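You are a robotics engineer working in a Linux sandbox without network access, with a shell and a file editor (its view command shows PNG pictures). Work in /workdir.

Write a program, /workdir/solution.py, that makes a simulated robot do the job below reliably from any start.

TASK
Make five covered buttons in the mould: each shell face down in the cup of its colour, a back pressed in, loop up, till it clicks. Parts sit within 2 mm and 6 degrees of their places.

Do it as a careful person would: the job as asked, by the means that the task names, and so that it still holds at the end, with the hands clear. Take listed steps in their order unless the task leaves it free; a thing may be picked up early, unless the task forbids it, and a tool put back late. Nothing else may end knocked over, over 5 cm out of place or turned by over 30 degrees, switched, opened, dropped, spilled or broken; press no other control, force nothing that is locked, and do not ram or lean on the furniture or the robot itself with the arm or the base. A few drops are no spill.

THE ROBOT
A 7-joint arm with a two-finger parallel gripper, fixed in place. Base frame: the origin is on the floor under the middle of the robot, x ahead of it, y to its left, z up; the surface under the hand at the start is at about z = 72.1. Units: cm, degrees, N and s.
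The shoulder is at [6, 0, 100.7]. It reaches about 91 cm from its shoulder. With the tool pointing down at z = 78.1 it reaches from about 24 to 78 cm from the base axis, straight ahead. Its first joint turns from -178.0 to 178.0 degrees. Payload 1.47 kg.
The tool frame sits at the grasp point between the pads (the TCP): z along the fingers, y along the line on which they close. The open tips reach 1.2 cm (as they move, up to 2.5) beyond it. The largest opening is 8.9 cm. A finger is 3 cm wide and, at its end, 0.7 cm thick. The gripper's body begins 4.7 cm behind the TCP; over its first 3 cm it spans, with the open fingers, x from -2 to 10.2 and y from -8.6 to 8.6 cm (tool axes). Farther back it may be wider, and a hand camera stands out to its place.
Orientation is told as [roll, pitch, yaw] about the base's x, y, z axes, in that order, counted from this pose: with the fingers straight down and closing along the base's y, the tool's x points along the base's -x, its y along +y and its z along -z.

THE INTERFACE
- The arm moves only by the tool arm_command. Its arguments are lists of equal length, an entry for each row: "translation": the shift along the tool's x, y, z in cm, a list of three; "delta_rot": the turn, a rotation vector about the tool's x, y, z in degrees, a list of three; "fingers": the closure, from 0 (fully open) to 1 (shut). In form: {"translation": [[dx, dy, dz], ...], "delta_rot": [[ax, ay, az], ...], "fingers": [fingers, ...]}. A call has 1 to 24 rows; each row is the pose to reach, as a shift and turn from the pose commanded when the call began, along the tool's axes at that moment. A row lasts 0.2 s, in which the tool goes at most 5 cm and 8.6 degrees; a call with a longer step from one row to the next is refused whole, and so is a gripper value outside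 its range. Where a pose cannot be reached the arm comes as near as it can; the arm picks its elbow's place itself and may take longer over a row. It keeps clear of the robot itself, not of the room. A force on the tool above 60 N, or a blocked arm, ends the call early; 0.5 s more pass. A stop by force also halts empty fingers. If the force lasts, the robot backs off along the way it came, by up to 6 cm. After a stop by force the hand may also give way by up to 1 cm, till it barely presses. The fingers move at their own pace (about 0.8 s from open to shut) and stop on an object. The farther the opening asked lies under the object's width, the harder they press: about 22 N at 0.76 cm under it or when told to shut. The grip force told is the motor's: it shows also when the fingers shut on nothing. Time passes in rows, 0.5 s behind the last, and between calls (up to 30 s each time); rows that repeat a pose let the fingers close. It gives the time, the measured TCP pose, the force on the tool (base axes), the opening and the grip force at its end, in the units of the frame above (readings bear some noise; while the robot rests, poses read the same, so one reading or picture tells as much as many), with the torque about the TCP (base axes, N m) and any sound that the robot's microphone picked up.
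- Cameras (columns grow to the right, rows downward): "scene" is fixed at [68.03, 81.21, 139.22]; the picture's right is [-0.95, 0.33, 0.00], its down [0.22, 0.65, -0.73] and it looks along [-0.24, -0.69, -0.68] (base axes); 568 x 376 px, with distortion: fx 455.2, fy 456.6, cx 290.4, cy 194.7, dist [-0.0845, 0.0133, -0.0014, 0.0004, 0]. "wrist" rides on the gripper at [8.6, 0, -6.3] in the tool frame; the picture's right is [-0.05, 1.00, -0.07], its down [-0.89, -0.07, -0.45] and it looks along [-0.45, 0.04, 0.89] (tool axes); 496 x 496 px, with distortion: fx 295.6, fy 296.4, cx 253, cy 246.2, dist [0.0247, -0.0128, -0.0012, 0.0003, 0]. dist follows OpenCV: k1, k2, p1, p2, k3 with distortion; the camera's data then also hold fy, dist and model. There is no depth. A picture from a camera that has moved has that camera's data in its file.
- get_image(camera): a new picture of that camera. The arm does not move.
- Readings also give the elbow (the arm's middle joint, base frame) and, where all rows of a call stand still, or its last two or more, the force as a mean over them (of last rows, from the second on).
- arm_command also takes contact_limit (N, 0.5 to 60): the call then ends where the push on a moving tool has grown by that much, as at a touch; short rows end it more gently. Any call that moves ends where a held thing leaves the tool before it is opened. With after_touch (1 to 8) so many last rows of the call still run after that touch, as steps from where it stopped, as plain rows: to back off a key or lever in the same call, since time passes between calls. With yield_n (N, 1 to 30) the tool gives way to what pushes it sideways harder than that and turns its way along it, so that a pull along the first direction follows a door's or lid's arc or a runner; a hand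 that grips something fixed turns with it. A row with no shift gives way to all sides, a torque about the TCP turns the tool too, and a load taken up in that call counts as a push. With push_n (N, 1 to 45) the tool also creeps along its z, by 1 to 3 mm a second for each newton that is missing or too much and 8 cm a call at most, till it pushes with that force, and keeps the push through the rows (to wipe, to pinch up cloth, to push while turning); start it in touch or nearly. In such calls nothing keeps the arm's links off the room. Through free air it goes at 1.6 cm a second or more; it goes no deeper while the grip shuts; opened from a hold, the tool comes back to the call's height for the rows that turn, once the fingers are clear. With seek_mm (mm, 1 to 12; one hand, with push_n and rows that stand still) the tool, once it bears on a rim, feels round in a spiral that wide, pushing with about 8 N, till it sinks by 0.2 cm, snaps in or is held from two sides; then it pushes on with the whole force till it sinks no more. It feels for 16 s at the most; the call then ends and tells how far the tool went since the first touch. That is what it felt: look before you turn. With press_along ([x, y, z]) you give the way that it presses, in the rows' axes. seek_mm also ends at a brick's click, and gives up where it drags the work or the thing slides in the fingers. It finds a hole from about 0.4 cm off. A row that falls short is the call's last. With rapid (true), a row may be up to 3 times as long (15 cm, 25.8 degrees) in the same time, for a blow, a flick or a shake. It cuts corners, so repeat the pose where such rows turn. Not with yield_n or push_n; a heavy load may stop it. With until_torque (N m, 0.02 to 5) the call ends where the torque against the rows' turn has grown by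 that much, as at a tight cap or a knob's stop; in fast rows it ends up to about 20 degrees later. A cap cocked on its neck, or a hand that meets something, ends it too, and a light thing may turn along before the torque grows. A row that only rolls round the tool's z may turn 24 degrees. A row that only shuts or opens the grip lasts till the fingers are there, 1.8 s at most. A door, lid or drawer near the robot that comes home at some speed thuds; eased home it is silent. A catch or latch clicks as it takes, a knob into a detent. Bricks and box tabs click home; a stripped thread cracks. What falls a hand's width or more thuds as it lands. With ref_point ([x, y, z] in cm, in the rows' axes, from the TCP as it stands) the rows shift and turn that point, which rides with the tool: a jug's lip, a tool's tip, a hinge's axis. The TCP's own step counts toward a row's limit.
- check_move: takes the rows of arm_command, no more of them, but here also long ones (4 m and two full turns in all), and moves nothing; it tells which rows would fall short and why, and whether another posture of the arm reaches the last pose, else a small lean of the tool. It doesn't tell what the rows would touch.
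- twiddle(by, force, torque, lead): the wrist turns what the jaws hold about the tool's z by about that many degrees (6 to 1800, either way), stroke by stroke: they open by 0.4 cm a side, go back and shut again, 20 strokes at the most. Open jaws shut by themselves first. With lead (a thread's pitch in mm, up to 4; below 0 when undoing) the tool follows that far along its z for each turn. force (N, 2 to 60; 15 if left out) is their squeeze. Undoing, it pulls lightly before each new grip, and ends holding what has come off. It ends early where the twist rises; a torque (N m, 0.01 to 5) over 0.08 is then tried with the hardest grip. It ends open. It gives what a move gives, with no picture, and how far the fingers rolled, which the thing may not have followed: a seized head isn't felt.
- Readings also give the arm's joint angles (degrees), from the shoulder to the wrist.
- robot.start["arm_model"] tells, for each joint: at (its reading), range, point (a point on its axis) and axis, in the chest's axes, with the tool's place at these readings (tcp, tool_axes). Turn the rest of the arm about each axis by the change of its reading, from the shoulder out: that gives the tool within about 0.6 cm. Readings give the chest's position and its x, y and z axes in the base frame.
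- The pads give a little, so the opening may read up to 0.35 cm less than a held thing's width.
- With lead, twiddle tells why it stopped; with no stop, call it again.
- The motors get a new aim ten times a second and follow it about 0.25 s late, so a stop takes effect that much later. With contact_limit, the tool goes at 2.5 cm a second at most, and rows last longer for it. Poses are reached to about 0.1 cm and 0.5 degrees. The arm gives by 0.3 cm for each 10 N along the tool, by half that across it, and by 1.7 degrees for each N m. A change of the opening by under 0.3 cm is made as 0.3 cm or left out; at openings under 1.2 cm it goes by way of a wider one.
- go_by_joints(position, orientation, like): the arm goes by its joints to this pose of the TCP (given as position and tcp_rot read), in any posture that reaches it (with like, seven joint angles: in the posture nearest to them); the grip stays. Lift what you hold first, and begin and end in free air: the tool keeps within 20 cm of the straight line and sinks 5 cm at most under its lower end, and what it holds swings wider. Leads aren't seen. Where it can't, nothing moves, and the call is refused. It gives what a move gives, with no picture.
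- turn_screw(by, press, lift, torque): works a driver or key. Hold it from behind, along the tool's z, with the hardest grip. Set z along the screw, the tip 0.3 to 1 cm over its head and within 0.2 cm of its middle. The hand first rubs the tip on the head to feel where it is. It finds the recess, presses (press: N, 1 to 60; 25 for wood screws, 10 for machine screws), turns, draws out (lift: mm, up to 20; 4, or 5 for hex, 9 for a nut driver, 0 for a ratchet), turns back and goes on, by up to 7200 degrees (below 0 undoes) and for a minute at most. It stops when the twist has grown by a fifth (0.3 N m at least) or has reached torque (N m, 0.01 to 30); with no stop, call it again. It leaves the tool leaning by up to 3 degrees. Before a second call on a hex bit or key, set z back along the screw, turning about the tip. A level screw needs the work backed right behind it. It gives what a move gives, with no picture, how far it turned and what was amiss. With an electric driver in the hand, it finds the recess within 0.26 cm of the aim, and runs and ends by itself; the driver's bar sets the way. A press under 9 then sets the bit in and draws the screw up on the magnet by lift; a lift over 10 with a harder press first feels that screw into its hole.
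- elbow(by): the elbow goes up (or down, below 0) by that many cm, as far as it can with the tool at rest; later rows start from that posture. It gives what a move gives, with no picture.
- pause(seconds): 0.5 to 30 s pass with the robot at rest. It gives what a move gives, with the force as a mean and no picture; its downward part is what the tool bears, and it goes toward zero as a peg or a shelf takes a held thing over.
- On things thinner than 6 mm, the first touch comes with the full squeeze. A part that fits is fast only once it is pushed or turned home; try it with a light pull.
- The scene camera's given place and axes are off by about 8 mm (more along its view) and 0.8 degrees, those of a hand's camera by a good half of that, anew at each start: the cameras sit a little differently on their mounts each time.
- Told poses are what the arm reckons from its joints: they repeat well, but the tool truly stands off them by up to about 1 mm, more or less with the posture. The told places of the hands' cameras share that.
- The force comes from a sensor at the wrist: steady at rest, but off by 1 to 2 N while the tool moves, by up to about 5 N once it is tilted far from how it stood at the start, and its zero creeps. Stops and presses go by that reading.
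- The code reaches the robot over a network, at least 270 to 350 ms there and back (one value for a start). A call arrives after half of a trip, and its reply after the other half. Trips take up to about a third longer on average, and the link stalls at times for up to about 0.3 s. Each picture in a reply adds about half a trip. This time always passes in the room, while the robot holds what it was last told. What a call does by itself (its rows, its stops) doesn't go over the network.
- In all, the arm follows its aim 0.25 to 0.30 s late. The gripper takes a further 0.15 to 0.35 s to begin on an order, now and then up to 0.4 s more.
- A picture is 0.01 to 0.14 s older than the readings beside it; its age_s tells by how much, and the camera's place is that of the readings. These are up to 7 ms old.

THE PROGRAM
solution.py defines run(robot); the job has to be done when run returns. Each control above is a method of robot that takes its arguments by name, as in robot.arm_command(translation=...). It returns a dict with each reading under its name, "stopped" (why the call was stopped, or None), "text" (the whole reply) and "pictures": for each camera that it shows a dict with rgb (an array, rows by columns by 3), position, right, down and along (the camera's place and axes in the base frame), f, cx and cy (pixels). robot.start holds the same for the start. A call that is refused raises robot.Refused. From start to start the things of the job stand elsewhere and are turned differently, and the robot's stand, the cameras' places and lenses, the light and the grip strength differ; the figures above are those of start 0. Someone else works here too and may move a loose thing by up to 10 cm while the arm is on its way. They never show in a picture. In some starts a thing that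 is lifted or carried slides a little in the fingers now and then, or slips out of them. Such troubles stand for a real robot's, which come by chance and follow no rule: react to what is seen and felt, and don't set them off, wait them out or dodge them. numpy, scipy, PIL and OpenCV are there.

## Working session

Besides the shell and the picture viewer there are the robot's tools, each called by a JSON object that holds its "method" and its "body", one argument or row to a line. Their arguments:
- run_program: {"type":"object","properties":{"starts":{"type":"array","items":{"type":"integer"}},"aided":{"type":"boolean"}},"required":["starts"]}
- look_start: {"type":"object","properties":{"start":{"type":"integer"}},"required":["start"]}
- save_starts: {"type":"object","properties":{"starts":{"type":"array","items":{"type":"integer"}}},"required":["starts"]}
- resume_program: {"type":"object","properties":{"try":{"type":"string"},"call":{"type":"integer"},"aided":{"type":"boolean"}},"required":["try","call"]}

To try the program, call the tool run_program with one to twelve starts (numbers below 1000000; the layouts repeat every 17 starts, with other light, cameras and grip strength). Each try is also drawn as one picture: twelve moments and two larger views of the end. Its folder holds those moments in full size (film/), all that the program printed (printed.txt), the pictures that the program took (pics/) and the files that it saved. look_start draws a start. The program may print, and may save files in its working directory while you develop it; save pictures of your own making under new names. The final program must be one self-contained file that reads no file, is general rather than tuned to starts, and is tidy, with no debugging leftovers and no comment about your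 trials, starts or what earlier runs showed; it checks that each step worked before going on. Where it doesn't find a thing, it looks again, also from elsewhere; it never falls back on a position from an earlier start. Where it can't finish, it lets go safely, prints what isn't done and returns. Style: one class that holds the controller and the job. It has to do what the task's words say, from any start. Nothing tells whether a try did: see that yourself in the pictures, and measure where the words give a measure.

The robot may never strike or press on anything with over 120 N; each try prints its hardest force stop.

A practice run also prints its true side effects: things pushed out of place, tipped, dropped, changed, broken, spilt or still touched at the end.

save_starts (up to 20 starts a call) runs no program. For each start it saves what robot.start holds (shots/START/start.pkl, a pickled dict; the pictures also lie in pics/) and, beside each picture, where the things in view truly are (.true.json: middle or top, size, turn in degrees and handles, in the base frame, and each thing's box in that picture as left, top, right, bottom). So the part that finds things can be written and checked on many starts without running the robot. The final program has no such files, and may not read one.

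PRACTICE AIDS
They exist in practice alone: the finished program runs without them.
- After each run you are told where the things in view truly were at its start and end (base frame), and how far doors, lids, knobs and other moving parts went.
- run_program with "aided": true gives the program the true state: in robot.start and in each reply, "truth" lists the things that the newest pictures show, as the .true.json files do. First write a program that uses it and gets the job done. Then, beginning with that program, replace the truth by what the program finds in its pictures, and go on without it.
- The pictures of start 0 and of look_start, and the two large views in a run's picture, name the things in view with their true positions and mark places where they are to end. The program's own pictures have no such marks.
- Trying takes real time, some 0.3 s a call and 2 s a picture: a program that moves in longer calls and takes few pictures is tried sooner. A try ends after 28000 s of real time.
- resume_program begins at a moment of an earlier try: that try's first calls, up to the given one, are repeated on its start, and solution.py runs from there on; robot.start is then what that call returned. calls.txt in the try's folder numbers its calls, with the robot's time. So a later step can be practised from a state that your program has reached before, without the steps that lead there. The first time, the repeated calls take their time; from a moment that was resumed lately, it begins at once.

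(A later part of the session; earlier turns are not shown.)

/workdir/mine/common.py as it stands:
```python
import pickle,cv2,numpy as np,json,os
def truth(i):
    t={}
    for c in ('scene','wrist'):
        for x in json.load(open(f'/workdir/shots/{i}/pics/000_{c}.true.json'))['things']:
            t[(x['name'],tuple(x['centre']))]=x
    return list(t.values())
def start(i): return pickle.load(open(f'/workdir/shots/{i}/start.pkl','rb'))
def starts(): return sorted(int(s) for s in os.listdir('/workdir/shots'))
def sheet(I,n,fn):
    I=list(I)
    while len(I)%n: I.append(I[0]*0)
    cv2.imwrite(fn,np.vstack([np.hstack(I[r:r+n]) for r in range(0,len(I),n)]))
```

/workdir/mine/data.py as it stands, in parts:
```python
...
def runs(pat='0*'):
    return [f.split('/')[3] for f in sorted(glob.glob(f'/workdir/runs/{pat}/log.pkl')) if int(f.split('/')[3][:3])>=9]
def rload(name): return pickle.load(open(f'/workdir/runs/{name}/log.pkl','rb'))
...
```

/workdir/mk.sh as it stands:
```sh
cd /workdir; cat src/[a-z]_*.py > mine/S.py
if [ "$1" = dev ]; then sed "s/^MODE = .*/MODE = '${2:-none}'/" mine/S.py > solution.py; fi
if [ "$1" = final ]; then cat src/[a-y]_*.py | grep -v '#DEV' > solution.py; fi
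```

```bash
cd /workdir && cat src/d_parts.py src/d_tumbled.py src/e_room.py; cat mine/t16.py mine/two.sh mine/data.py
```

```text
# ---------------------------------------------------------------- the parts

def spot_discs(view, centre, half, z, scale):
    """Middles of round pieces of metal at this height, each with its roundness."""
    step = 0.15
    xy, colours, seen = plan_view(view, centre, half, z, step)
    colours = cv2.GaussianBlur(colours, (0, 0), 0.8)
    slope = np.stack(np.gradient(shine(colours)), -1) * seen[..., None]
    slope /= np.linalg.norm(slope, axis=-1, keepdims=True) + 1.0 + 0.06 * colours.max(-1, keepdims=True)
    offsets = grid(*[np.arange(-14, 15) * step] * 2)
    score = np.zeros(seen.shape)
    for radius, _ in METAL.values():
        band = np.exp(-0.5 * ((np.linalg.norm(offsets, axis=-1) - radius * scale) / 0.1) ** 2)
        kernel = -unit(offsets) * (band / band.sum())[..., None]
        score = np.maximum(score, sum(cv2.filter2D(slope[..., i], -1, kernel[..., i]) for i in range(2)))
    return [(xy[i], score[i]) for i in peaks(score, 17, 0.45, 25)]


def name_part(view, xy, roundness, floor, scale):
    """Measure the disc at a place and tell which part it belongs to; None if to none."""
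    def disc(x, height):
        return [ring(view, at_height(x[:2], floor + height * scale), x[2] * scale, metal=True)]

    def profile(middle, radii, height):
        points = at_height(middle, floor + height * scale) + scale * radii[:, None, None] * spokes(48)
        pixels = project(view, points)
        seen = mask_at(view.open, pixels[-1])
        return np.median(colours_at(view, pixels)[:, seen if seen.any() else ~seen], axis=1)

    radii = np.arange(0.75, 1.96, 0.025)
    for _ in range(2):
        fall = -ndimage.gaussian_filter1d(shine(profile(xy, radii, 0.55)), 1.5, order=1)
        edges = [i for i in peaks(fall, 7, 0.4 * fall.max(), 5) if radii[i] > 0.85]
        if not edges:
            return None
        (*xy, radius), _ = fit_rings(lambda x: disc(x, 0.55), [*xy, radii[min(edges)]], 1.0, (0.15,))
    kind, size = min(METAL, key=lambda key: abs(METAL[key][0] + 0.03 - radius))
    (*xy, radius), share = fit_rings(lambda x: disc(x, METAL[kind, size][1]), [*xy, radius], 1.0, (0.12, 0.08))
    metal, rim, edge, ground = (tint(profile(xy, np.array([at]), height)[0]) for at, height in (
        (radius - 0.25, 0.55), (SHELL_RADIUS[size] - 0.2, 0.85), (METAL[kind, size][0] + 0.2, 0.45), (2.6, 0.3)))
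    if np.linalg.norm(metal) > 0.25 or abs(radius - METAL[kind, size][0] - 0.03) > 0.14:
        return None
    colour = None
    if kind == "shell":
        misses = dict(zip(PAINT, paint_misses(rim - view.cast, 0.3)), grey=np.linalg.norm(rim - view.cast))
        colour = min((*COLOURS[size], "grey"), key=misses.get)
    elif np.linalg.norm(edge - metal) < 0.4 * np.linalg.norm(ground - metal) - 0.03:
        kind, colour = "shell", "grey"
    foot = at_height(xy, floor)
    return SimpleNamespace(kind=kind, size=size, colour=colour, foot=foot, axis=UP, astray=False,
                           loop=loop_streaks(view, foot, UP, scale).argmax(), grain=grain(view, foot),
                           trust=np.clip((share - 0.4) / 0.5, 0, 1) * min((roundness - 0.35) / 0.35, 1))


def find_parts(view, centre, half, floor, scale):
    """The shells and backs that lie the right way up on a level surface."""
    parts = [name_part(view, xy, roundness, floor, scale)
             for xy, roundness in spot_discs(view, centre, half, floor + 0.55, scale)]
    return [part for part in parts if part and part.trust > 0.1]


def loop_streaks(view, foot, axis, scale):
    """For each heading in whole degrees, how clearly the bar of a back's loop runs that way."""
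    middle = foot + scale * (LOOP_TOP - LOOP_HALF[1]) * axis
    along = heading(np.arange(180.0))[:, None]
    across = unit(np.cross(along, view.place - middle))
    bar = middle + scale * np.linspace(-0.5, 0.5, 11)[:, None] * along
    greys = np.array([colours_at(view, project(view, bar + scale * offset * across)).mean(-1)
                      for offset in np.linspace(-0.25, 0.25, 9)])
    streaks = np.abs(np.diff(greys, axis=0).mean(2)).mean(0) / (np.abs(np.diff(greys, axis=2)).mean((0, 2)) + 0.5)
    return ndimage.gaussian_filter1d(streaks, 3, mode="wrap")


# ---------------------------------------------------------------- a part that lies anyhow

def body_radius(part):
    return SHELL_RADIUS[part.size] if part.kind == "shell" else METAL["back", part.size][0]


def likeness(view, part):
    """Per pixel, the colour's logarithm and how well it would do for the part."""
    rgb = cv2.GaussianBlur(view.rgb, (0, 0), 0.7)
    tints = tint(rgb) - view.cast
    if part.kind == "shell":
        miss = paint_misses(tints, 0.5)[..., list(PAINT).index(part.colour)]
    else:
        miss = np.linalg.norm(tints, axis=-1) + (0.4 - rgb.max(-1) / 200).clip(0)
    return np.dstack([np.log(rgb + 10), (1.6 - miss / 0.25).clip(0, 1)]).astype(np.float32)


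def drum_score(views, maps, part, scale, poses, gap):
    """How well the part's outline shows, within a gap, for each row of middle and axis."""
    radius, half = scale * body_radius(part), scale * DRUM[part.kind][1]
    middles, axes = poses[:, None, :3], unit(poses[:, None, 3:])
    cos, sin = heading(np.arange(9.0, 360, 18)).T[:2, :, None]
    total = count = 0.0
    for view, colours in zip(views, maps):
        toward = view.place - middles
        facing = np.sign((axes * toward).sum(-1, keepdims=True)) * axes
        across = unit(np.cross(facing, toward))
        outward = cos * across + sin * np.cross(facing, across)

        def sample(at, height):
            pixels = project(view, middles + at * outward + height * np.sign(sin) * facing)
            return cv2.remap(colours, pixels.astype(np.float32), None, cv2.INTER_LINEAR), mask_at(view.open, pixels)

        (inside, _), (outside, seen) = sample(radius - gap, max(half - gap, 0)), sample(radius + gap, half + gap)
        edge = inside[..., 3] * np.tanh(np.linalg.norm((inside - outside)[..., :3], axis=-1) / 0.35)
        if part.kind == "shell":
            lining, wall = (sample(scale * METAL["shell", part.size][0] + side, 0)[0] for side in (-gap, gap))
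            edge += 0.5 * wall[..., 3] * np.tanh((shine(lining[..., :3]) - shine(wall[..., :3])).clip(0) / 0.9)
        total, count = total + (edge * seen).mean(1), count + seen.mean(1)
    return total / np.maximum(count + 0.3, 2.5)


def spot_drums(views, part, scale, places, chance, random):
    """Poses round these places in which the part fits the pictures, each with its score."""
    def scores(poses, gap):
        rows = np.array_split(poses.reshape(-1, 6), poses.size // 30000 + 1)
        found = [drum_score(views, maps, part, scale, some, gap) * chance(some) for some in rows]
        return np.concatenate(found).reshape(poses.shape[:-1])

    maps = [likeness(view, part) for view in views]
    places = places[random.integers(len(places), size=min(40 * len(places), 200000))]
    poses = np.hstack([places + random.uniform(-0.25, 0.25, places.shape), unit(random.normal(size=places.shape) * [1, 1, 1.5])])
    score = scores(poses, 0.25)
    for gap, most in ((0.25, 500), (0.2, 200), (0.15, 80), (0.12, 30), (0.1, 15)):
        poses = poses[np.argsort(-score)]
        poses = poses[np.sort(np.unique(np.rint(poses[:, :3] * 8 * gap), axis=0, return_index=True)[1])[:most]]
        for spread in (0.7 * gap, 0.35 * gap):
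            tries = poses + random.normal(size=(10000 // most, *poses.shape)) * spread * [1, 1, 1, 0.8, 0.8, 0.8]
            tries[0] = poses
            tries[..., 3:] = unit(tries[..., 3:])
            found = scores(tries, gap)
            poses, score = tries[found.argmax(0), np.arange(len(poses))], found.max(0)
    return zip(poses, score)


def face_pattern(views, part, scale, middle, axis):
    """Above 1 if this face of a part shows its lining or loop, below 1 if it is plain, 1 if it is out of sight."""
    radius, plain = (0.9, 0.68) if part.kind == "shell" else (0.6, 0.4)
    points = middle + np.linspace(0.05, radius, 9)[:, None, None] * scale * body_radius(part) * spokes(24) @ frame(axis).T
    found = []
    for view in views:
        pixels = project(view, points)
        if unit(view.place - middle) @ axis > 0.35 and mask_at(view.open, pixels).all():
            levels = np.log(colours_at(view, pixels) + 10).reshape(-1, 3)
            found.append(np.percentile(np.linalg.norm(levels - np.median(levels, axis=0), axis=1), 95) / plain)
    return np.mean(found or [1.0])


def outline_drum(views, part, scale, pose):
    """Refine a rough pose: gives the middle, the axis from the foot up and which share of the outline fits."""
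    def rings_at(x):
        found = []
        for view, slant in zip(views, slants):
            facing = axes @ turn_matrix([*x[3:], 0]) * ([1, 1, 1] if slant > 0 else [1, -1, -1])
            found += [ring(view, x[:3] - side * scale * DRUM[part.kind][1] * facing[:, 2], scale * body_radius(part),
                           side, axes=facing) for side in (-1, 1)]
            if part.kind == "shell" and slant > 0.5:
                found += 2 * [ring(view, x[:3], scale * (METAL["shell", part.size][0] + 0.03), -int(slant < 0.85), True, facing)]
        return found

    axes = frame(max(pose[3:], -pose[3:], key=lambda axis: face_pattern(views, part, scale, pose[:3], axis)))
    slants = [unit(view.place - pose[:3]) @ axes[:, 2] for view in views]
    x, share = fit_rings(rings_at, [*pose[:3], 0.0, 0.0], [0.3, 0.3, 0.3, 17.0, 17.0], (0.2, 0.12, 0.18))
    return x[:3], axes @ turn_matrix([*x[3:], 0])[:, 2], share


# ---------------------------------------------------------------- the room

def wood_tint(views, middle):
    """The table's tint round a point on it."""
    around = middle + np.array([12.0, 14.0])[:, None, None] * spokes(40)
    samples = [tint(colours_at(view, project(view, around)))[mask_at(view.open, project(view, around))]
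               for view in views]
    return np.median(np.concatenate(samples), axis=0)


def bare_table(view, wood):
    """Which pixels show wood of this tint, be it in shade or in sheen."""
    tints = tint(cv2.GaussianBlur(view.rgb, (0, 0), 1.5))
    depth = tints @ wood / (wood @ wood)
    miss = np.linalg.norm(tints - depth.clip(0.6, 1.5)[..., None] * wood, axis=-1)
    pink = paint_misses(tints, 0.5)[..., list(PAINT).index("pink")]
    bare = (miss < np.minimum(0.05 + 0.07 * np.linalg.norm(wood), pink)) & (view.rgb.max(-1) > 45) & (view.open > 0)
    nearby = cv2.blur(depth * bare, (101, 101)) / np.maximum(cv2.blur(1.0 * bare, (101, 101)), 1e-3)
    bare &= cv2.blur(depth, (5, 5)) > 0.8 * nearby
    return cv2.dilate(cv2.erode(bare.astype(np.uint8), np.ones((7, 7), np.uint8)), np.ones((5, 5), np.uint8))


def off_the_wood(views, wood, points):
    """Those of these points that most pictures show against something other than the table."""
    seen = sum(mask_at(view.open, project(view, points)).astype(int) for view in views)
    bare = sum(mask_at(bare_table(view, wood), project(view, points)).astype(int) for view in views)
    return points[(seen > 1) & (bare < seen / 2)]


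def plate_distance(xy, layout):
    """How far points lie beside the mould's plate."""
    return np.linalg.norm((np.abs(turned(xy - layout[:2], -layout[2])) - PLATE_HALF * layout[3]).clip(0), axis=-1)


def table_edge(views, middle, away, things):
    """The table's edge on the robot's side, as an inward normal and an offset: all views agree on it."""
    normals = heading(away + np.arange(-60.0, 61))
    offsets = (things @ normals.T).min(0)[:, None] - np.arange(1.0, 30.0, 0.5)
    along = np.cross(normals, UP)[:, None, None] * np.arange(-30.0, 31, 2)[:, None]
    lines = middle + (offsets - (normals @ middle)[:, None])[..., None, None] * normals[:, None, None] + along
    least = np.full(lines.shape[:-1], np.inf)
    for view in views:
        sides = [project(view, lines + step * normals[:, None, None]).reshape(offsets.size, -1, 2) for step in (-0.5, 0.5)]
        change = np.linalg.norm(colours_at(view, sides[0]) - colours_at(view, sides[1]), axis=-1)
        seen = mask_at(view.open, sides[0]) & mask_at(view.open, sides[1])
        least = np.minimum(least, np.where(seen, change, np.inf).reshape(least.shape))
    best = np.unravel_index(np.where(np.isinf(least), 0, least.clip(0, 30)).sum(-1).argmax(), offsets.shape)
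    return normals[best[0]], offsets[best]


def map_room(views, table, layout, parts, edge, wood):
    """Distances to the other things on the table, in cells of 1 cm: these fill what hides the wood."""
    middle = at_height(layout[:2], table)
    cells = middle + grid(np.arange(-50.0, 51), np.arange(-50.0, 51), np.arange(0.5, 40))
    hidden = (cells[..., 2] < table + TALLEST) & (cells @ edge[0] > edge[1] + 2)
    hidden[plate_distance(cells[:, :, 0, :2], layout) < 1.5] = False
    for part in parts:
        hidden[np.linalg.norm(cells[:, :, 0] - part.foot, axis=-1) < 2.6, :4] = False
    votes = np.zeros(hidden.shape, int)
    for view in views:
        points = cells[hidden]
        pixels = project(view, points)
        behind = view.place + (points - view.place) * (view.place[2] - table) / (view.place[2] - points[:, 2:])
        votes[hidden] += (mask_at(view.open, pixels) & (behind @ edge[0] > edge[1] + 2)
                          & (np.linalg.norm(behind - middle, axis=1) < 50) & (plate_distance(behind[:, :2], layout) > 2))
        hidden[hidden] = ~mask_at(bare_table(view, wood), pixels)
    lumps = ndimage.label(hidden & (votes > 1), np.ones((3, 3, 3)))[0]
    solid = (lumps > 0) & (np.bincount(lumps[:, :, :10].ravel(), minlength=lumps.max() + 1) > 25)[lumps]
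    for level in range(1, solid.shape[2]):
        solid[:, :, level] |= solid[:, :, level - 1] & hidden[:, :, level]
    solid[:, :, :-3] |= solid[:, :, 3:]
    return SimpleNamespace(corner=cells[0, 0, 0], distances=ndimage.distance_transform_edt(~solid) - 0.5)


import sys,time,types
from dshow import *
from S import *
def places(V,st,place,vacant,half=22):
    T=st['table']; P=at_height(place[:2],T)+grid(np.arange(-half,half,.5),np.arange(-half,half,.5),np.arange(.4,4,.5)).reshape(-1,3)
    pd=plate_distance(P[:,:2],st['layout']); z=P[:,2]-T
    P=P[(z<np.where(pd<1,4,2.2))&(z>np.where(pd>0,0,1.2))&vacant(P)]
    wood=wood_tint(V,at_height(st['layout'][:2],T)); votes=0; bare=0
    for v in V:
        px=project(v,P); votes=votes+mask_at(v.open,px); bare=bare+mask_at(bare_table(v,wood),px)
    return P[(votes>1)&(bare<.5*votes)]
out={}
idx=[int(x) for x in sys.argv[2:]] or range(int(sys.argv[1]),len(D),2)
for i in idx:
    s=D[i]; V=dviews(s); st=s['state']; part=types.SimpleNamespace(kind=s['kind'],size=s['size'],colour=s['colour']); sc=st['layout'][3]
    t0=time.time(); known=np.array([t['centre'][:2] for t in s['others'] if s['kind'] in t['name'] or t['centre'][2]<st['table']+1.5]+[[0,0]])
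    vacant=lambda P: np.linalg.norm(P[:,None,:2]-known,axis=-1).min(1)>2.7
    chance=lambda P: vacant(P)*(1-.012*np.linalg.norm(P[:,:3]-s['place'],axis=1).clip(0,20))*(.85+.15*np.abs(P[:,5]))
    P=places(V,st,s['place'],vacant); t=s['true']; R=[]
    for pose,score in spot_drums(V,part,sc,P,chance,np.random.default_rng(0)):
        c,n,share,pat=outline_drum(V,part,sc,pose)
        if not vacant(c[None])[0]: continue
        if n[2]<0 and s['kind']=='shell' and np.linalg.norm(c[:2]-cup_places(st['layout']),axis=1).min()<.8: continue
        R.append((share*min(1,score/.85),share,score,np.linalg.norm(c+(0.45*sc*n if s['kind']=='back' else 0)-t['centre']),np.degrees(np.arccos(n[2])),pat,c,n))
    R.sort(key=lambda r:-r[0]); b=R[0]; o=next((r for r in R if np.linalg.norm(r[6]-b[6])>1.5),[0]*5)
    print(i,s['kind'],s['size'],s['colour'],'%.2f share %.2f score %.2f err %.2f tilt %.0f'%b[:5]+'/%d'%t['tilt'],[p and round(float(p),2) for p in b[5]],'| next %.2f %.2f %.2f err %.1f t %.0f'%tuple(o[:5]),'%.0fs'%(time.time()-t0),'BAD'*bool(b[3]>.3 or abs(b[4]-t['tilt'])>10),flush=True)
    if len(sys.argv)>2:
        for v in V:
            im=crop(v,b[6],[ring(v,b[6],sc*body_radius(part),axes=frame(b[7]))]); cv2.putText(im,f"{i}",(3,14),0,.5,(0,255,255),1); out[len(out)]=im
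if out: sheet(list(out.values()),8,'s.png')
(OMP_NUM_THREADS=1 python3 $1 0 > o0.txt 2>&1 & OMP_NUM_THREADS=1 python3 $1 1 > o1.txt 2>&1; wait); sort -n o0.txt o1.txt
from common import *
import glob
LAY=pickle.load(open('/workdir/mine/layouts.pkl','rb'))
def logs():
    out={}
    for f in sorted(glob.glob('/workdir/runs/00[678]_start*/log.pkl')):
        out[int(f.split('start')[1].split('/')[0])]=f
    return dict(sorted(out.items()))
def load(i): return pickle.load(open(logs()[i],'rb'))
def draw(v,rings,col=(255,255,255),k=1,im=None):
    import S
    if im is None: im=cv2.resize(v.rgb[:,:,::-1].astype(np.uint8),None,fx=k,fy=k,interpolation=cv2.INTER_CUBIC)
    for c in rings:
        for p in S.ring_pixels(c,S.spokes(30)): cv2.circle(im,tuple((((p+.5)*k-.5)*16).astype(int)),10,col,-1,cv2.LINE_AA,4)
    return im
CAL=pickle.load(open('/workdir/mine/cal.pkl','rb'))
def views(k):
    import S
    d=load(k); V=[]
    for t,r,g in d['log']:
        v=S.make_view(g['pictures']['wrist'],r); S.remount(v,CAL[k][:6]); S.mask_hand(v,.2); v.tag=t; V.append(v)
    return V
def parts(k): return [t for t in LAY[k%17] if 'shell' in t['name'] or 'button back' in t['name']]
def runs(pat='0*'):
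    return [f.split('/')[3] for f in sorted(glob.glob(f'/workdir/runs/{pat}/log.pkl')) if int(f.split('/')[3][:3])>=9]
def rload(name): return pickle.load(open(f'/workdir/runs/{name}/log.pkl','rb'))
def rviews(d,idx=None,cal=True):
    import S
    V=[]
    for i,(c,r,g) in enumerate(d['log']):
        if idx is not None and i+1 not in idx: continue
        v=S.make_view(g['pictures']['wrist'],r); v.truth=g.get('truth'); v.n=i+1
        if cal: S.remount(v,d['state']['mount']); S.mask_hand(v,.3)
        V.append(v)
    return V
def job(d):
    import S,types
    J=S.ButtonMaker(types.SimpleNamespace(start=d['start'])); vars(J).update(d['state']); J.held=None
    return J
```

```bash
cd /workdir && sh mk.sh && cd mine && python3 -c "import S" && (python3 -m pyflakes S.py 2>&1 | head) ; cat > t19.py <<'E'
from data import *
for r in runs():
    d=rload(r); C=d['calls']
    for i,(n,k,o) in enumerate(C):
        s=o.get('stopped')
        if s and 'touch' not in s.lower() and 'contact' not in s.lower():
            prev=[c[2] for c in C[:i] if 'gripper_width' in c[2]][-1]; nx=[c[2] for c in C[i+1:] if 'gripper_width' in c[2]][:1]
            print(r,i,s[:70],prev['gripper_width'],o['gripper_width'],[x['gripper_width'] for x in nx],'asked %.2f'%(8.9*(1-k['fingers'][0])) if 'fingers' in k else '')
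E
python3 t19.py
```

```text
python3.13: No module named pyflakes
009_start0 37 stopped in row 12: the force on the tool changed by as much as was ask 1.5 1.5 [1.5] asked 1.50
009_start0 51 stopped in row 16: the force on the tool changed by as much as was ask 3.67 3.67 [4.59] asked 2.83
009_start0 67 stopped in row 17: the force on the tool changed by as much as was ask 3.67 3.67 [4.59] asked 2.83
009_start0 83 stopped in row 16: the force on the tool changed by as much as was ask 3.67 3.67 [4.59] asked 2.83
009_start0 98 stopped in row 16: the force on the tool changed by as much as was ask 2.86 2.86 [3.77] asked 1.95
009_start0 112 stopped in row 16: the force on the tool changed by as much as was ask 2.86 2.86 [3.77] asked 1.95
009_start0 127 stopped in row 17: the force on the tool changed by as much as was ask 2.86 2.86 [3.71] asked 1.95
009_start0 142 stopped in row 16: the force on the tool changed by as much as was ask 0.48 0.48 [0.48] asked 0.00
009_start0 161 stopped in row 16: the force on the tool changed by as much as was ask 0.48 0.48 [0.48] asked 0.00
009_start0 182 stopped in row 15: the force on the tool changed by as much as was ask 0.48 0.48 [0.48] asked 0.00
009_start0 201 stopped in row 15: the force on the tool changed by as much as was ask 0.48 0.48 [0.48] asked 0.00
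009_start0 218 stopped in row 16: the force on the tool changed by as much as was ask 0.48 0.48 [1.6] asked 0.00
009_start0 231 stopped in row 14: the force on the tool changed by as much as was ask 0.48 0.48 [0.48] asked 0.00
009_start15 39 stopped in row 13: the force on the tool changed by as much as was ask 1.48 1.48 [1.48] asked 1.50
009_start15 51 stopped in row 16: the force on the tool changed by as much as was ask 3.89 3.89 [4.8] asked 3.03
009_start15 67 stopped in row 14: the force on the tool changed by as much as was ask 3.92 3.92 [4.84] asked 3.03
009_start15 81 stopped in row 14: the force on the tool changed by as much as was ask 3.92 3.92 [4.8] asked 3.03
009_start15 94 stopped in row 15: the force on the tool changed by as much as was ask 3.89 3.89 [4.8] asked 3.03
009_start15 110 stopped in row 17: the force on the tool changed by as much as was ask 3.0 3.0 [3.89] asked 2.10
009_start15 126 stopped in row 17: the force on the tool changed by as much as was ask 2.95 2.95 [3.89] asked 2.10
009_start15 142 stopped in row 13: the force on the tool changed by as much as was ask 0.53 0.53 [0.53] asked 0.00
009_start15 168 stopped in row 15: the force on the tool changed by as much as was ask 0.53 0.53 [0.53] asked 0.00
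009_start15 190 stopped in row 16: the force on the tool changed by as much as was ask 0.53 0.53 [0.53] asked 0.00
009_start15 215 stopped in row 15: the force on the tool changed by as much as was ask 0.53 0.53 [1.6] asked 0.00
009_start15 229 stopped in row 14: the force on the tool changed by as much as was ask 0.53 0.53 [0.53] asked 0.00
009_start15 253 stopped in row 15: the force on the tool changed by as much as was ask 0.53 0.53 [1.6] asked 0.00
009_start15 266 stopped in row 13: the force on the tool changed by as much as was ask 0.53 0.53 [0.53] asked 0.00
010_start18 37 stopped in row 14: the force on the tool changed by as much as was ask 1.48 1.48 [1.48] asked 1.50
010_start18 49 stopped in row 14: the force on the tool changed by as much as was ask 3.8 3.8 [4.72] asked 2.94
010_start18 65 stopped in row 18: the force on the tool changed by as much as was ask 3.8 3.8 [4.72] asked 2.94
010_start18 81 stopped in row 16: the force on the tool changed by as much as was ask 3.8 3.8 [4.72] asked 2.94
010_start18 94 stopped in row 14: the force on the tool changed by as much as was ask 3.8 3.8 [4.72] asked 2.94
010_start18 110 stopped in row 17: the force on the tool changed by as much as was ask 2.92 2.92 [3.8] asked 2.03
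010_start18 126 stopped in row 15: the force on the tool changed by as much as was ask 2.88 2.88 [3.76] asked 2.03
010_start18 141 stopped in row 18: the force on the tool changed by as much as was ask 2.92 2.92 [3.8] asked 2.03
010_start18 156 stopped in row 14: the force on the tool changed by as much as was ask 0.52 0.52 [0.52] asked 0.00
010_start18 177 stopped in row 13: the force on the tool changed by as much as was ask 0.52 0.52 [0.52] asked 0.00
010_start18 200 stopped in row 16: the force on the tool changed by as much as was ask 0.52 0.52 [1.6] asked 0.00
010_start18 213 stopped in row 15: the force on the tool changed by as much as was ask 0.52 0.52 [0.52] asked 0.00
010_start18 236 stopped in row 15: the force on the tool changed by as much as was ask 0.52 0.52 [0.52] asked 0.00
010_start18 256 stopped in row 15: the force on the tool changed by as much as was ask 0.52 0.52 [1.6] asked 0.00
010_start18 270 stopped in row 14: the force on the tool changed by as much as was ask 0.52 0.52 [0.52] asked 0.00
010_start20 37 stopped in row 14: the force on the tool changed by as much as was ask 1.5 1.5 [1.5] asked 1.50
010_start20 50 stopped in row 18: the force on the tool changed by as much as was ask 3.57 3.57 [4.48] asked 2.70
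010_start20 65 stopped in row 17: the force on the tool changed by as much as was ask 3.57 3.57 [4.48] asked 2.70
010_start20 80 stopped in row 16: the force on the tool changed by as much as was ask 3.6 3.6 [4.51] asked 2.70
010_start20 95 stopped in row 17: the force on the tool changed by as much as was ask 3.6 3.6 [4.51] asked 2.70
010_start20 109 stopped in row 15: the force on the tool changed by as much as was ask 2.76 2.76 [3.64] asked 1.85
010_start20 122 stopped in row 18: the force on the tool changed by as much as was ask 2.76 2.76 [3.64] asked 1.85
010_start20 138 stopped in row 14: the force on the tool changed by as much as was ask 2.69 2.69 [3.64] asked 1.85
010_start20 153 stopped in row 15: the force on the tool changed by as much as was ask 0.49 0.49 [0.49] asked 0.00
010_start20 172 stopped in row 15: the force on the tool changed by as much as was ask 0.49 0.49 [0.49] asked 0.00
010_start20 189 stopped in row 16: the force on the tool changed by as much as was ask 0.49 0.49 [1.61] asked 0.00
010_start20 202 stopped in row 16: the force on the tool changed by as much as was ask 0.49 0.49 [0.49] asked 0.00
010_start20 222 stopped in row 15: the force on the tool changed by as much as was ask 0.49 0.49 [0.49] asked 0.00
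010_start20 241 stopped in row 14: the force on the tool changed by as much as was ask 0.49 0.49 [0.49] asked 0.00
010_start22 36 stopped in row 15: the force on the tool changed by as much as was ask 1.53 1.53 [1.53] asked 1.50
010_start22 49 stopped in row 16: the force on the tool changed by as much as was ask 3.72 3.72 [4.65] asked 2.86
010_start22 66 stopped in row 16: the force on the tool changed by as much as was ask 3.69 3.69 [4.65] asked 2.86
010_start22 82 stopped in row 15: the force on the tool changed by as much as was ask 3.72 3.72 [4.65] asked 2.86
010_start22 92 stopped in row 4: the held thing left the tool; the commanded pose is  3.72 2.85 [2.85] asked 2.86
010_start22 105 stopped in row 4: the held thing left the tool; the commanded pose is  3.72 2.85 [2.85] asked 2.86
010_start22 146 stopped in row 14: the force on the tool changed by as much as was ask 3.75 3.75 [4.65] asked 2.86
010_start22 162 stopped in row 15: the force on the tool changed by as much as was ask 2.88 2.88 [3.75] asked 1.97
010_start22 177 stopped in row 17: the force on the tool changed by as much as was ask 2.85 2.85 [3.75] asked 1.97
010_start22 188 stopped in row 4: the held thing left the tool; the commanded pose is  0.48 0.0 [0.0] asked 0.00
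010_start22 202 stopped in row 15: the force on the tool changed by as much as was ask 0.48 0.48 [0.48] asked 0.00
010_start22 217 stopped in row 4: the held thing left the tool; the commanded pose is  0.51 0.0 [0.0] asked 0.00
010_start22 233 stopped in row 14: the force on the tool changed by as much as was ask 0.48 0.48 [0.48] asked 0.00
010_start22 253 stopped in row 15: the force on the tool changed by as much as was ask 0.48 0.48 [0.48] asked 0.00
010_start22 271 stopped in row 15: the force on the tool changed by as much as was ask 0.48 0.48 [0.48] asked 0.00
010_start22 290 stopped in row 15: the force on the tool changed by as much as was ask 0.48 0.48 [0.48] asked 0.00
010_start25 37 stopped in row 18: the force on the tool changed by as much as was ask 1.55 1.55 [1.55] asked 1.50
010_start25 164 stopped in row 19: the force on the tool changed by as much as was ask 0.48 0.48 [0.48] asked 0.00
010_start25 193 stopped in row 14: the force on the tool changed by as much as was ask 0.48 0.48 [1.6] asked 0.00
010_start25 211 stopped in row 16: the force on the tool changed by as much as was ask 0.48 0.48 [1.6] asked 0.00
010_start25 230 stopped in row 15: the force on the tool changed by as much as was ask 0.48 0.48 [1.6] asked 0.00
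010_start25 248 stopped in row 15: the force on the tool changed by as much as was ask 0.48 0.48 [1.6] asked 0.00
010_start25 266 stopped in row 14: the force on the tool changed by as much as was ask 0.48 0.48 [1.6] asked 0.00
010_start25 285 stopped in row 16: the force on the tool changed by as much as was ask 0.48 0.48 [1.6] asked 0.00
010_start25 303 stopped in row 13: the force on the tool changed by as much as was ask 0.48 0.48 [1.6] asked 0.00
010_start25 320 stopped in row 7: the held thing left the tool; the commanded pose is  0.48 0.0 [] asked 0.00
010_start29 37 stopped in row 12: the force on the tool changed by as much as was ask 1.44 1.44 [1.44] asked 1.50
010_start29 50 stopped in row 18: the force on the tool changed by as much as was ask 3.48 3.48 [4.35] asked 2.61
010_start29 66 stopped in row 19: the force on the tool changed by as much as was ask 3.48 3.48 [4.35] asked 2.61
010_start29 83 stopped in row 17: the force on the tool changed by as much as was ask 3.48 3.48 [4.41] asked 2.61
010_start29 103 stopped in row 16: the force on the tool changed by as much as was ask 2.67 2.67 [3.57] asked 1.78
010_start29 116 stopped in row 16: the force on the tool changed by as much as was ask 2.67 2.67 [3.57] asked 1.78
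010_start29 131 stopped in row 16: the force on the tool changed by as much as was ask 2.67 2.67 [3.57] asked 1.78
010_start29 144 stopped in row 17: the force on the tool changed by as much as was ask 2.67 2.67 [3.57] asked 1.78
010_start29 159 stopped in row 13: the force on the tool changed by as much as was ask 0.45 0.45 [1.59] asked 0.00
010_start29 173 stopped in row 15: the force on the tool changed by as much as was ask 0.45 0.45 [0.45] asked 0.00
010_start29 191 stopped in row 16: the force on the tool changed by as much as was ask 0.45 0.45 [0.45] asked 0.00
010_start29 210 stopped in row 15: the force on the tool changed by as much as was ask 0.45 0.45 [0.45] asked 0.00
010_start29 230 stopped in row 15: the force on the tool changed by as much as was ask 0.45 0.45 [0.45] asked 0.00
010_start29 248 stopped in row 15: the force on the tool changed by as much as was ask 0.45 0.45 [0.45] asked 0.00
010_start31 37 stopped in row 12: the force on the tool changed by as much as was ask 1.48 1.48 [1.48] asked 1.50
010_start31 51 stopped in row 14: the force on the tool changed by as much as was ask 3.69 3.69 [4.56] asked 2.82
010_start31 65 stopped in row 17: the force on the tool changed by as much as was ask 3.65 3.65 [4.6] asked 2.82
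010_start31 82 stopped in row 16: the force on the tool changed by as much as was ask 3.69 3.69 [4.6] asked 2.82
010_start31 104 stopped in row 16: the force on the tool changed by as much as was ask 3.72 3.72 [4.6] asked 2.82
010_start31 118 stopped in row 16: the force on the tool changed by as much as was ask 2.85 2.85 [3.72] asked 1.94
010_start31 132 stopped in row 17: the force on the tool changed by as much as was ask 2.81 2.81 [3.72] asked 1.94
010_start31 148 stopped in row 16: the force on the tool changed by as much as was ask 2.81 2.81 [3.72] asked 1.94
010_start31 163 stopped in row 15: the force on the tool changed by as much as was ask 0.49 0.49 [0.49] asked 0.00
010_start31 181 stopped in row 15: the force on the tool changed by as much as was ask 0.49 0.49 [0.49] asked 0.00
010_start31 200 stopped in row 16: the force on the tool changed by as much as was ask 0.49 0.49 [0.49] asked 0.00
010_start31 214 stopped in row 4: the held thing left the tool; the commanded pose is  0.53 0.0 [0.0] asked 0.00
010_start31 228 stopped in row 16: the force on the tool changed by as much as was ask 0.49 0.49 [0.49] asked 0.00
010_start31 271 stopped in row 15: the force on the tool changed by as much as was ask 0.49 0.49 [0.49] asked 0.00
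011_start36 39 stopped in row 3: the force on the tool changed by as much as was aske 1.51 1.49 [1.49] asked 1.50
011_start36 51 stopped in row 16: the force on the tool changed by as much as was ask 3.59 3.59 [4.51] asked 2.72
011_start36 64 stopped in row 15: the force on the tool changed by as much as was ask 3.59 3.59 [4.51] asked 2.72
011_start36 74 stopped in row 6: the held thing left the tool; the commanded pose is  3.56 2.48 [2.81] asked 2.72
011_start36 87 stopped in row 18: the force on the tool changed by as much as was ask 3.59 3.59 [4.48] asked 2.72
011_start36 110 stopped in row 16: the force on the tool changed by as much as was ask 2.75 2.75 [3.65] asked 1.86
011_start36 123 stopped in row 16: the force on the tool changed by as much as was ask 2.75 2.75 [3.65] asked 1.86
011_start36 136 stopped in row 15: the force on the tool changed by as much as was ask 0.49 0.49 [0.49] asked 0.00
011_start36 168 stopped in row 4: the held thing left the tool; the commanded pose is  0.49 0.0 [0.0] asked 0.00
011_start36 204 stopped in row 15: the force on the tool changed by as much as was ask 0.49 0.49 [1.59] asked 0.00
011_start36 220 stopped in row 16: the force on the tool changed by as much as was ask 0.49 0.49 [1.59] asked 0.00
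011_start36 236 stopped in row 16: the force on the tool changed by as much as was ask 0.49 0.49 [1.59] asked 0.00
011_start36 280 stopped in row 16: the force on the tool changed by as much as was ask 0.49 0.49 [1.59] asked 0.00
011_start36 298 stopped in row 15: the force on the tool changed by as much as was ask 0.49 0.49 [1.59] asked 0.00
011_start36 307 stopped in row 4: the held thing left the tool; the commanded pose is  0.49 0.0 [0.0] asked 0.00
011_start37 37 stopped in row 17: the force on the tool changed by as much as was ask 1.51 1.51 [1.51] asked 1.50
011_start37 48 stopped in row 17: the force on the tool changed by as much as was ask 3.61 3.61 [4.48] asked 2.71
011_start37 61 stopped in row 17: the force on the tool changed by as much as was ask 3.56 3.56 [4.48] asked 2.71
011_start37 74 stopped in row 15: the force on the tool changed by as much as was ask 3.53 3.53 [4.48] asked 2.71
011_start37 86 stopped in row 16: the force on the tool changed by as much as was ask 3.53 3.53 [4.48] asked 2.71
011_start37 98 stopped in row 16: the force on the tool changed by as much as was ask 2.72 2.72 [3.61] asked 1.85
< truncated lines 133-273 >
... [0.53] asked 0.00
011_start50 190 stopped in row 16: the force on the tool changed by as much as was ask 0.53 0.53 [0.53] asked 0.00
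011_start50 211 stopped in row 16: the force on the tool changed by as much as was ask 0.53 0.53 [1.6] asked 0.00
011_start50 223 stopped in row 16: the force on the tool changed by as much as was ask 0.53 0.53 [0.53] asked 0.00
011_start50 241 stopped in row 16: the force on the tool changed by as much as was ask 0.53 0.53 [0.53] asked 0.00
012_start36 38 stopped in row 17: the force on the tool changed by as much as was ask 1.49 1.51 [1.49] asked 1.50
012_start36 49 stopped in row 16: the force on the tool changed by as much as was ask 3.56 3.56 [4.48] asked 2.72
012_start36 62 stopped in row 5: the held thing left the tool; the commanded pose is  3.56 2.67 [2.67] asked 2.72
012_start36 205 stopped in row 18: the force on the tool changed by as much as was ask 3.59 3.59 [4.48] asked 2.72
012_start36 218 stopped in row 17: the force on the tool changed by as much as was ask 2.73 2.73 [3.65] asked 1.86
012_start36 231 stopped in row 18: the force on the tool changed by as much as was ask 2.75 2.75 [3.65] asked 1.86
012_start36 244 stopped in row 16: the force on the tool changed by as much as was ask 0.49 0.49 [0.49] asked 0.00
012_start36 278 stopped in row 15: the force on the tool changed by as much as was ask 0.49 0.49 [1.59] asked 0.00
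012_start36 290 stopped in row 17: the force on the tool changed by as much as was ask 0.49 0.49 [0.49] asked 0.00
012_start36 305 stopped in row 4: the held thing left the tool; the commanded pose is  0.49 0.0 [0.0] asked 0.00
012_start36 328 stopped in row 15: the force on the tool changed by as much as was ask 0.49 0.49 [0.49] asked 0.00
012_start36 351 stopped in row 19: the force on the tool changed by as much as was ask 0.43 0.43 [0.43] asked 0.00
012_start36 362 stopped in row 3: the arm was blocked; the commanded pose is now the m 0.43 0.43 [0.43] asked 0.00
012_start36 376 stopped in row 15: the force on the tool changed by as much as was ask 0.43 0.43 [1.59] asked 0.00
012_start36 389 stopped in row 4: the held thing left the tool; the commanded pose is  0.43 0.0 [0.0] asked 0.00
012_start36 415 stopped in row 18: the force on the tool changed by as much as was ask 0.57 0.57 [0.57] asked 0.00
012_start36 426 stopped in row 3: the arm was blocked; the commanded pose is now the m 0.57 0.57 [0.57] asked 0.00
012_start36 440 stopped in row 15: the force on the tool changed by as much as was ask 0.57 0.57 [1.59] asked 0.00
012_start36 634 stopped in row 12: the force on the tool passed its limit at 79 N (the 1.89 0.43 [0.43] asked 0.00
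012_start42 37 stopped in row 3: the force on the tool changed by as much as was aske 1.48 1.48 [1.48] asked 1.50
012_start42 49 stopped in row 14: the force on the tool changed by as much as was ask 3.48 3.48 [4.4] asked 2.62
012_start42 62 stopped in row 16: the force on the tool changed by as much as was ask 3.52 3.52 [4.4] asked 2.62
012_start42 75 stopped in row 17: the force on the tool changed by as much as was ask 3.48 3.48 [4.4] asked 2.62
012_start42 88 stopped in row 15: the force on the tool changed by as much as was ask 2.68 2.68 [3.56] asked 1.79
012_start42 109 stopped in row 16: the force on the tool changed by as much as was ask 2.64 2.64 [3.56] asked 1.79
012_start42 122 stopped in row 15: the force on the tool changed by as much as was ask 0.48 0.48 [0.48] asked 0.00
012_start42 139 stopped in row 16: the force on the tool changed by as much as was ask 1.12 1.12 [2.0] asked 0.00
012_start42 152 stopped in row 17: the force on the tool changed by as much as was ask 0.48 0.48 [0.48] asked 0.00
012_start42 170 stopped in row 15: the force on the tool changed by as much as was ask 0.48 0.48 [0.48] asked 0.00
012_start42 189 stopped in row 15: the force on the tool changed by as much as was ask 0.48 0.48 [0.48] asked 0.00
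012_start42 208 stopped in row 14: the force on the tool changed by as much as was ask 1.2 1.2 [2.12] asked 0.00
012_start42 221 stopped in row 15: the force on the tool changed by as much as was ask 0.48 0.48 [0.48] asked 0.00
013_start1 38 stopped in row 4: the force on the tool changed by as much as was aske 1.47 1.47 [1.47] asked 1.50
013_start1 49 stopped in row 17: the force on the tool changed by as much as was ask 3.8 3.8 [4.71] asked 2.95
013_start1 87 stopped in row 7: the held thing left the tool; the commanded pose is  3.8 2.88 [2.88] asked 2.95
013_start1 100 stopped in row 16: the force on the tool changed by as much as was ask 3.75 3.75 [4.6] asked 2.95
013_start1 130 stopped in row 18: the force on the tool changed by as much as was ask 3.8 3.75 [4.71] asked 2.95
013_start1 155 stopped in row 18: the force on the tool changed by as much as was ask 3.75 3.75 [4.6] asked 2.95
013_start1 164 stopped in row 4: the held thing left the tool; the commanded pose is  0.53 0.0 [0.0] asked 0.00
013_start1 176 stopped in row 15: the force on the tool changed by as much as was ask 0.53 0.53 [1.61] asked 0.00
013_start1 206 stopped in row 17: the force on the tool changed by as much as was ask 2.92 2.92 [3.84] asked 2.04
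013_start1 218 stopped in row 15: the force on the tool changed by as much as was ask 0.53 0.53 [1.61] asked 0.00
013_start1 251 stopped in row 16: the force on the tool changed by as much as was ask 2.92 2.92 [3.84] asked 2.04
013_start1 264 stopped in row 15: the force on the tool changed by as much as was ask 2.92 2.92 [3.84] asked 2.04
013_start10 38 stopped in row 17: the force on the tool changed by as much as was ask 1.51 1.51 [1.51] asked 1.50
013_start10 49 stopped in row 16: the force on the tool changed by as much as was ask 3.72 3.72 [4.63] asked 2.84
013_start10 62 stopped in row 17: the force on the tool changed by as much as was ask 3.72 3.72 [4.63] asked 2.84
013_start10 95 stopped in row 14: the force on the tool changed by as much as was ask 3.67 3.67 [4.61] asked 2.84
013_start10 127 stopped in row 17: the force on the tool changed by as much as was ask 3.77 3.77 [4.63] asked 2.84
013_start10 158 stopped in row 16: the force on the tool changed by as much as was ask 2.83 2.83 [3.72] asked 1.96
013_start10 189 stopped in row 15: the force on the tool changed by as much as was ask 2.83 2.83 [3.72] asked 1.96
013_start10 201 stopped in row 16: the force on the tool changed by as much as was ask 2.81 2.81 [3.77] asked 1.96
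013_start11 38 stopped in row 14: the force on the tool changed by as much as was ask 1.52 1.52 [1.52] asked 1.50
013_start11 47 stopped in row 14: the held thing left the tool; the commanded pose is 3.61 2.73 [2.73] asked 2.74
013_start12 37 stopped in row 17: the force on the tool changed by as much as was ask 1.48 1.48 [1.48] asked 1.50
013_start12 98 stopped in row 15: the force on the tool changed by as much as was ask 2.66 2.66 [3.56] asked 1.77
013_start12 126 stopped in row 15: the force on the tool changed by as much as was ask 2.66 2.66 [3.56] asked 1.77
013_start13 38 stopped in row 4: the force on the tool changed by as much as was aske 1.56 1.56 [1.56] asked 1.50
013_start13 66 stopped in row 16: the force on the tool changed by as much as was ask 3.76 3.76 [4.67] asked 2.91
013_start13 113 stopped in row 16: the force on the tool changed by as much as was ask 2.89 2.89 [3.76] asked 2.01
013_start2 38 stopped in row 17: the force on the tool changed by as much as was ask 1.52 1.52 [1.52] asked 1.50
013_start2 49 stopped in row 16: the force on the tool changed by as much as was ask 3.55 3.55 [4.47] asked 2.72
013_start2 62 stopped in row 16: the force on the tool changed by as much as was ask 1.25 1.25 [2.08] asked 0.00
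013_start2 93 stopped in row 18: the force on the tool changed by as much as was ask 3.55 3.55 [4.47] asked 2.72
013_start2 106 stopped in row 16: the force on the tool changed by as much as was ask 0.47 0.47 [1.6] asked 0.00
013_start2 136 stopped in row 18: the force on the tool changed by as much as was ask 3.55 3.55 [4.47] asked 2.72
013_start2 166 stopped in row 16: the force on the tool changed by as much as was ask 2.75 2.75 [3.65] asked 1.86
013_start2 198 stopped in row 18: the force on the tool changed by as much as was ask 2.75 2.75 [3.65] asked 1.86
013_start2 212 stopped in row 15: the force on the tool changed by as much as was ask 0.47 0.47 [1.6] asked 0.00
013_start4 37 stopped in row 17: the force on the tool changed by as much as was ask 1.47 1.5 [1.5] asked 1.50
013_start4 49 stopped in row 13: the force on the tool changed by as much as was ask 3.53 3.53 [4.44] asked 2.66
013_start4 80 stopped in row 17: the force on the tool changed by as much as was ask 3.53 3.53 [4.44] asked 2.66
013_start4 110 stopped in row 17: the force on the tool changed by as much as was ask 3.53 3.53 [4.44] asked 2.66
013_start4 144 stopped in row 15: the force on the tool changed by as much as was ask 2.73 2.73 [3.6] asked 1.81
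013_start4 174 stopped in row 17: the force on the tool changed by as much as was ask 2.69 2.69 [3.6] asked 1.81
013_start5 37 stopped in row 4: the force on the tool changed by as much as was aske 1.48 1.48 [1.48] asked 1.50
013_start5 91 stopped in row 15: the force on the tool changed by as much as was ask 3.73 3.73 [4.65] asked 2.87
013_start6 36 stopped in row 17: the force on the tool changed by as much as was ask 1.47 1.47 [1.47] asked 1.50
013_start6 48 stopped in row 18: the force on the tool changed by as much as was ask 3.75 3.75 [4.65] asked 2.87
013_start6 78 stopped in row 15: the force on the tool changed by as much as was ask 3.75 3.75 [4.65] asked 2.87
013_start6 91 stopped in row 17: the force on the tool changed by as much as was ask 3.72 3.72 [4.65] asked 2.87
013_start6 131 stopped in row 15: the force on the tool changed by as much as was ask 3.75 3.75 [4.68] asked 2.87
013_start6 147 stopped in row 16: the force on the tool changed by as much as was ask 0.48 0.48 [1.59] asked 0.00
013_start6 178 stopped in row 16: the force on the tool changed by as much as was ask 2.88 2.88 [3.75] asked 1.98
013_start6 188 stopped in row 5: the held thing left the tool; the commanded pose is  0.48 0.0 [0.0] asked 0.00
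013_start6 220 stopped in row 17: the force on the tool changed by as much as was ask 2.88 2.88 [3.75] asked 1.98
013_start7 38 stopped in row 3: the force on the tool changed by as much as was aske 1.52 1.52 [1.52] asked 1.50
013_start7 50 stopped in row 15: the force on the tool changed by as much as was ask 4.04 4.04 [4.92] asked 3.15
013_start7 81 stopped in row 16: the force on the tool changed by as much as was ask 4.04 4.04 [4.96] asked 3.15
013_start7 93 stopped in row 13: the force on the tool changed by as much as was ask 4.04 4.04 [4.96] asked 3.15
013_start7 106 stopped in row 16: the force on the tool changed by as much as was ask 0.52 0.52 [1.6] asked 0.00
013_start7 136 stopped in row 17: the force on the tool changed by as much as was ask 4.04 4.04 [4.96] asked 3.15
013_start7 169 stopped in row 18: the force on the tool changed by as much as was ask 3.08 3.08 [4.0] asked 2.19
013_start7 200 stopped in row 16: the force on the tool changed by as much as was ask 3.04 3.04 [3.96] asked 2.19
013_start7 212 stopped in row 17: the force on the tool changed by as much as was ask 3.04 3.04 [3.96] asked 2.19
013_start7 225 stopped in row 16: the force on the tool changed by as much as was ask 0.52 0.52 [1.6] asked 0.00
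013_start8 36 stopped in row 17: the force on the tool changed by as much as was ask 1.47 1.47 [1.47] asked 1.50
013_start9 39 stopped in row 2: the force on the tool changed by as much as was aske 1.47 1.52 [1.47] asked 1.50
013_start9 50 stopped in row 17: the force on the tool changed by as much as was ask 3.63 3.63 [4.49] asked 2.82
013_start9 80 stopped in row 17: the force on the tool changed by as much as was ask 3.67 3.67 [4.6] asked 2.82
013_start9 111 stopped in row 15: the force on the tool changed by as much as was ask 3.72 3.72 [4.64] asked 2.82
013_start9 143 stopped in row 18: the force on the tool changed by as much as was ask 2.84 2.84 [3.76] asked 1.94
013_start9 176 stopped in row 15: the force on the tool changed by as much as was ask 2.84 2.84 [3.72] asked 1.94
013_start9 188 stopped in row 14: the force on the tool changed by as much as was ask 2.84 2.84 [3.72] asked 1.94
014_start11 38 stopped in row 14: the force on the tool changed by as much as was ask 1.43 1.47 [1.43] asked 1.50
014_start11 43 stopped in row 3: the force on the tool changed by as much as was aske 0.53 0.53 [0.53] asked 0.60
014_start11 53 stopped in row 3: the arm was blocked (hand on something outside); the 0.53 0.53 [0.53] asked 0.60
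014_start11 60 stopped in row 5: the force on the tool changed by as much as was aske 0.53 0.53 [0.53] asked 0.60
014_start11 70 stopped in row 8: the arm was blocked (hand on something outside); the 0.53 0.53 [0.53] asked 0.60
014_start11 77 stopped in row 5: the force on the tool changed by as much as was aske 0.53 0.53 [0.53] asked 0.60
014_start11 81 stopped in row 8: the arm was blocked (hand on something outside); the 0.53 0.53 [0.53] asked 0.60
015_start11 38 stopped in row 13: the force on the tool changed by as much as was ask 1.43 1.43 [1.43] asked 1.50
015_start11 43 stopped in row 5: the force on the tool changed by as much as was aske 0.53 0.53 [0.53] asked 0.60
015_start11 51 stopped in row 9: the arm was blocked (hand on something outside); the 0.53 0.53 [0.53] asked 0.60
015_start11 58 stopped in row 5: the force on the tool changed by as much as was aske 0.53 0.53 [0.53] asked 0.60
015_start11 66 stopped in row 22: the arm was blocked (hand on something outside); th 0.48 0.53 [0.53] asked 0.60
015_start11 73 stopped in row 5: the force on the tool changed by as much as was aske 0.53 0.53 [0.53] asked 0.60
015_start11 88 stopped in row 5: the force on the tool changed by as much as was aske 0.53 0.53 [0.48] asked 0.60
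015_start11 103 stopped in row 4: the force on the tool changed by as much as was aske 0.53 0.53 [0.48] asked 0.60
015_start11 120 stopped in row 8: the force on the tool changed by as much as was aske 0.53 0.53 [0.53] asked 0.60
015_start11 127 stopped in row 4: the force on the tool changed by as much as was aske 0.53 0.53 [0.53] asked 0.60
015_start11 134 stopped in row 4: the force on the tool changed by as much as was aske 0.53 0.53 [0.53] asked 0.60
015_start11 140 stopped in row 16: the force on the tool changed by as much as was ask 0.53 0.53 [0.53] asked 0.60
015_start11 147 stopped in row 4: the force on the tool changed by as much as was aske 0.53 0.53 [0.53] asked 0.60
015_start11 154 stopped in row 4: the force on the tool changed by as much as was aske 0.53 0.53 [0.53] asked 0.60
015_start11 160 stopped in row 18: the force on the tool changed by as much as was ask 0.53 0.53 [0.53] asked 0.60
015_start11 166 stopped in row 6: the force on the tool changed by as much as was aske 0.53 0.53 [0.53] asked 0.60
```

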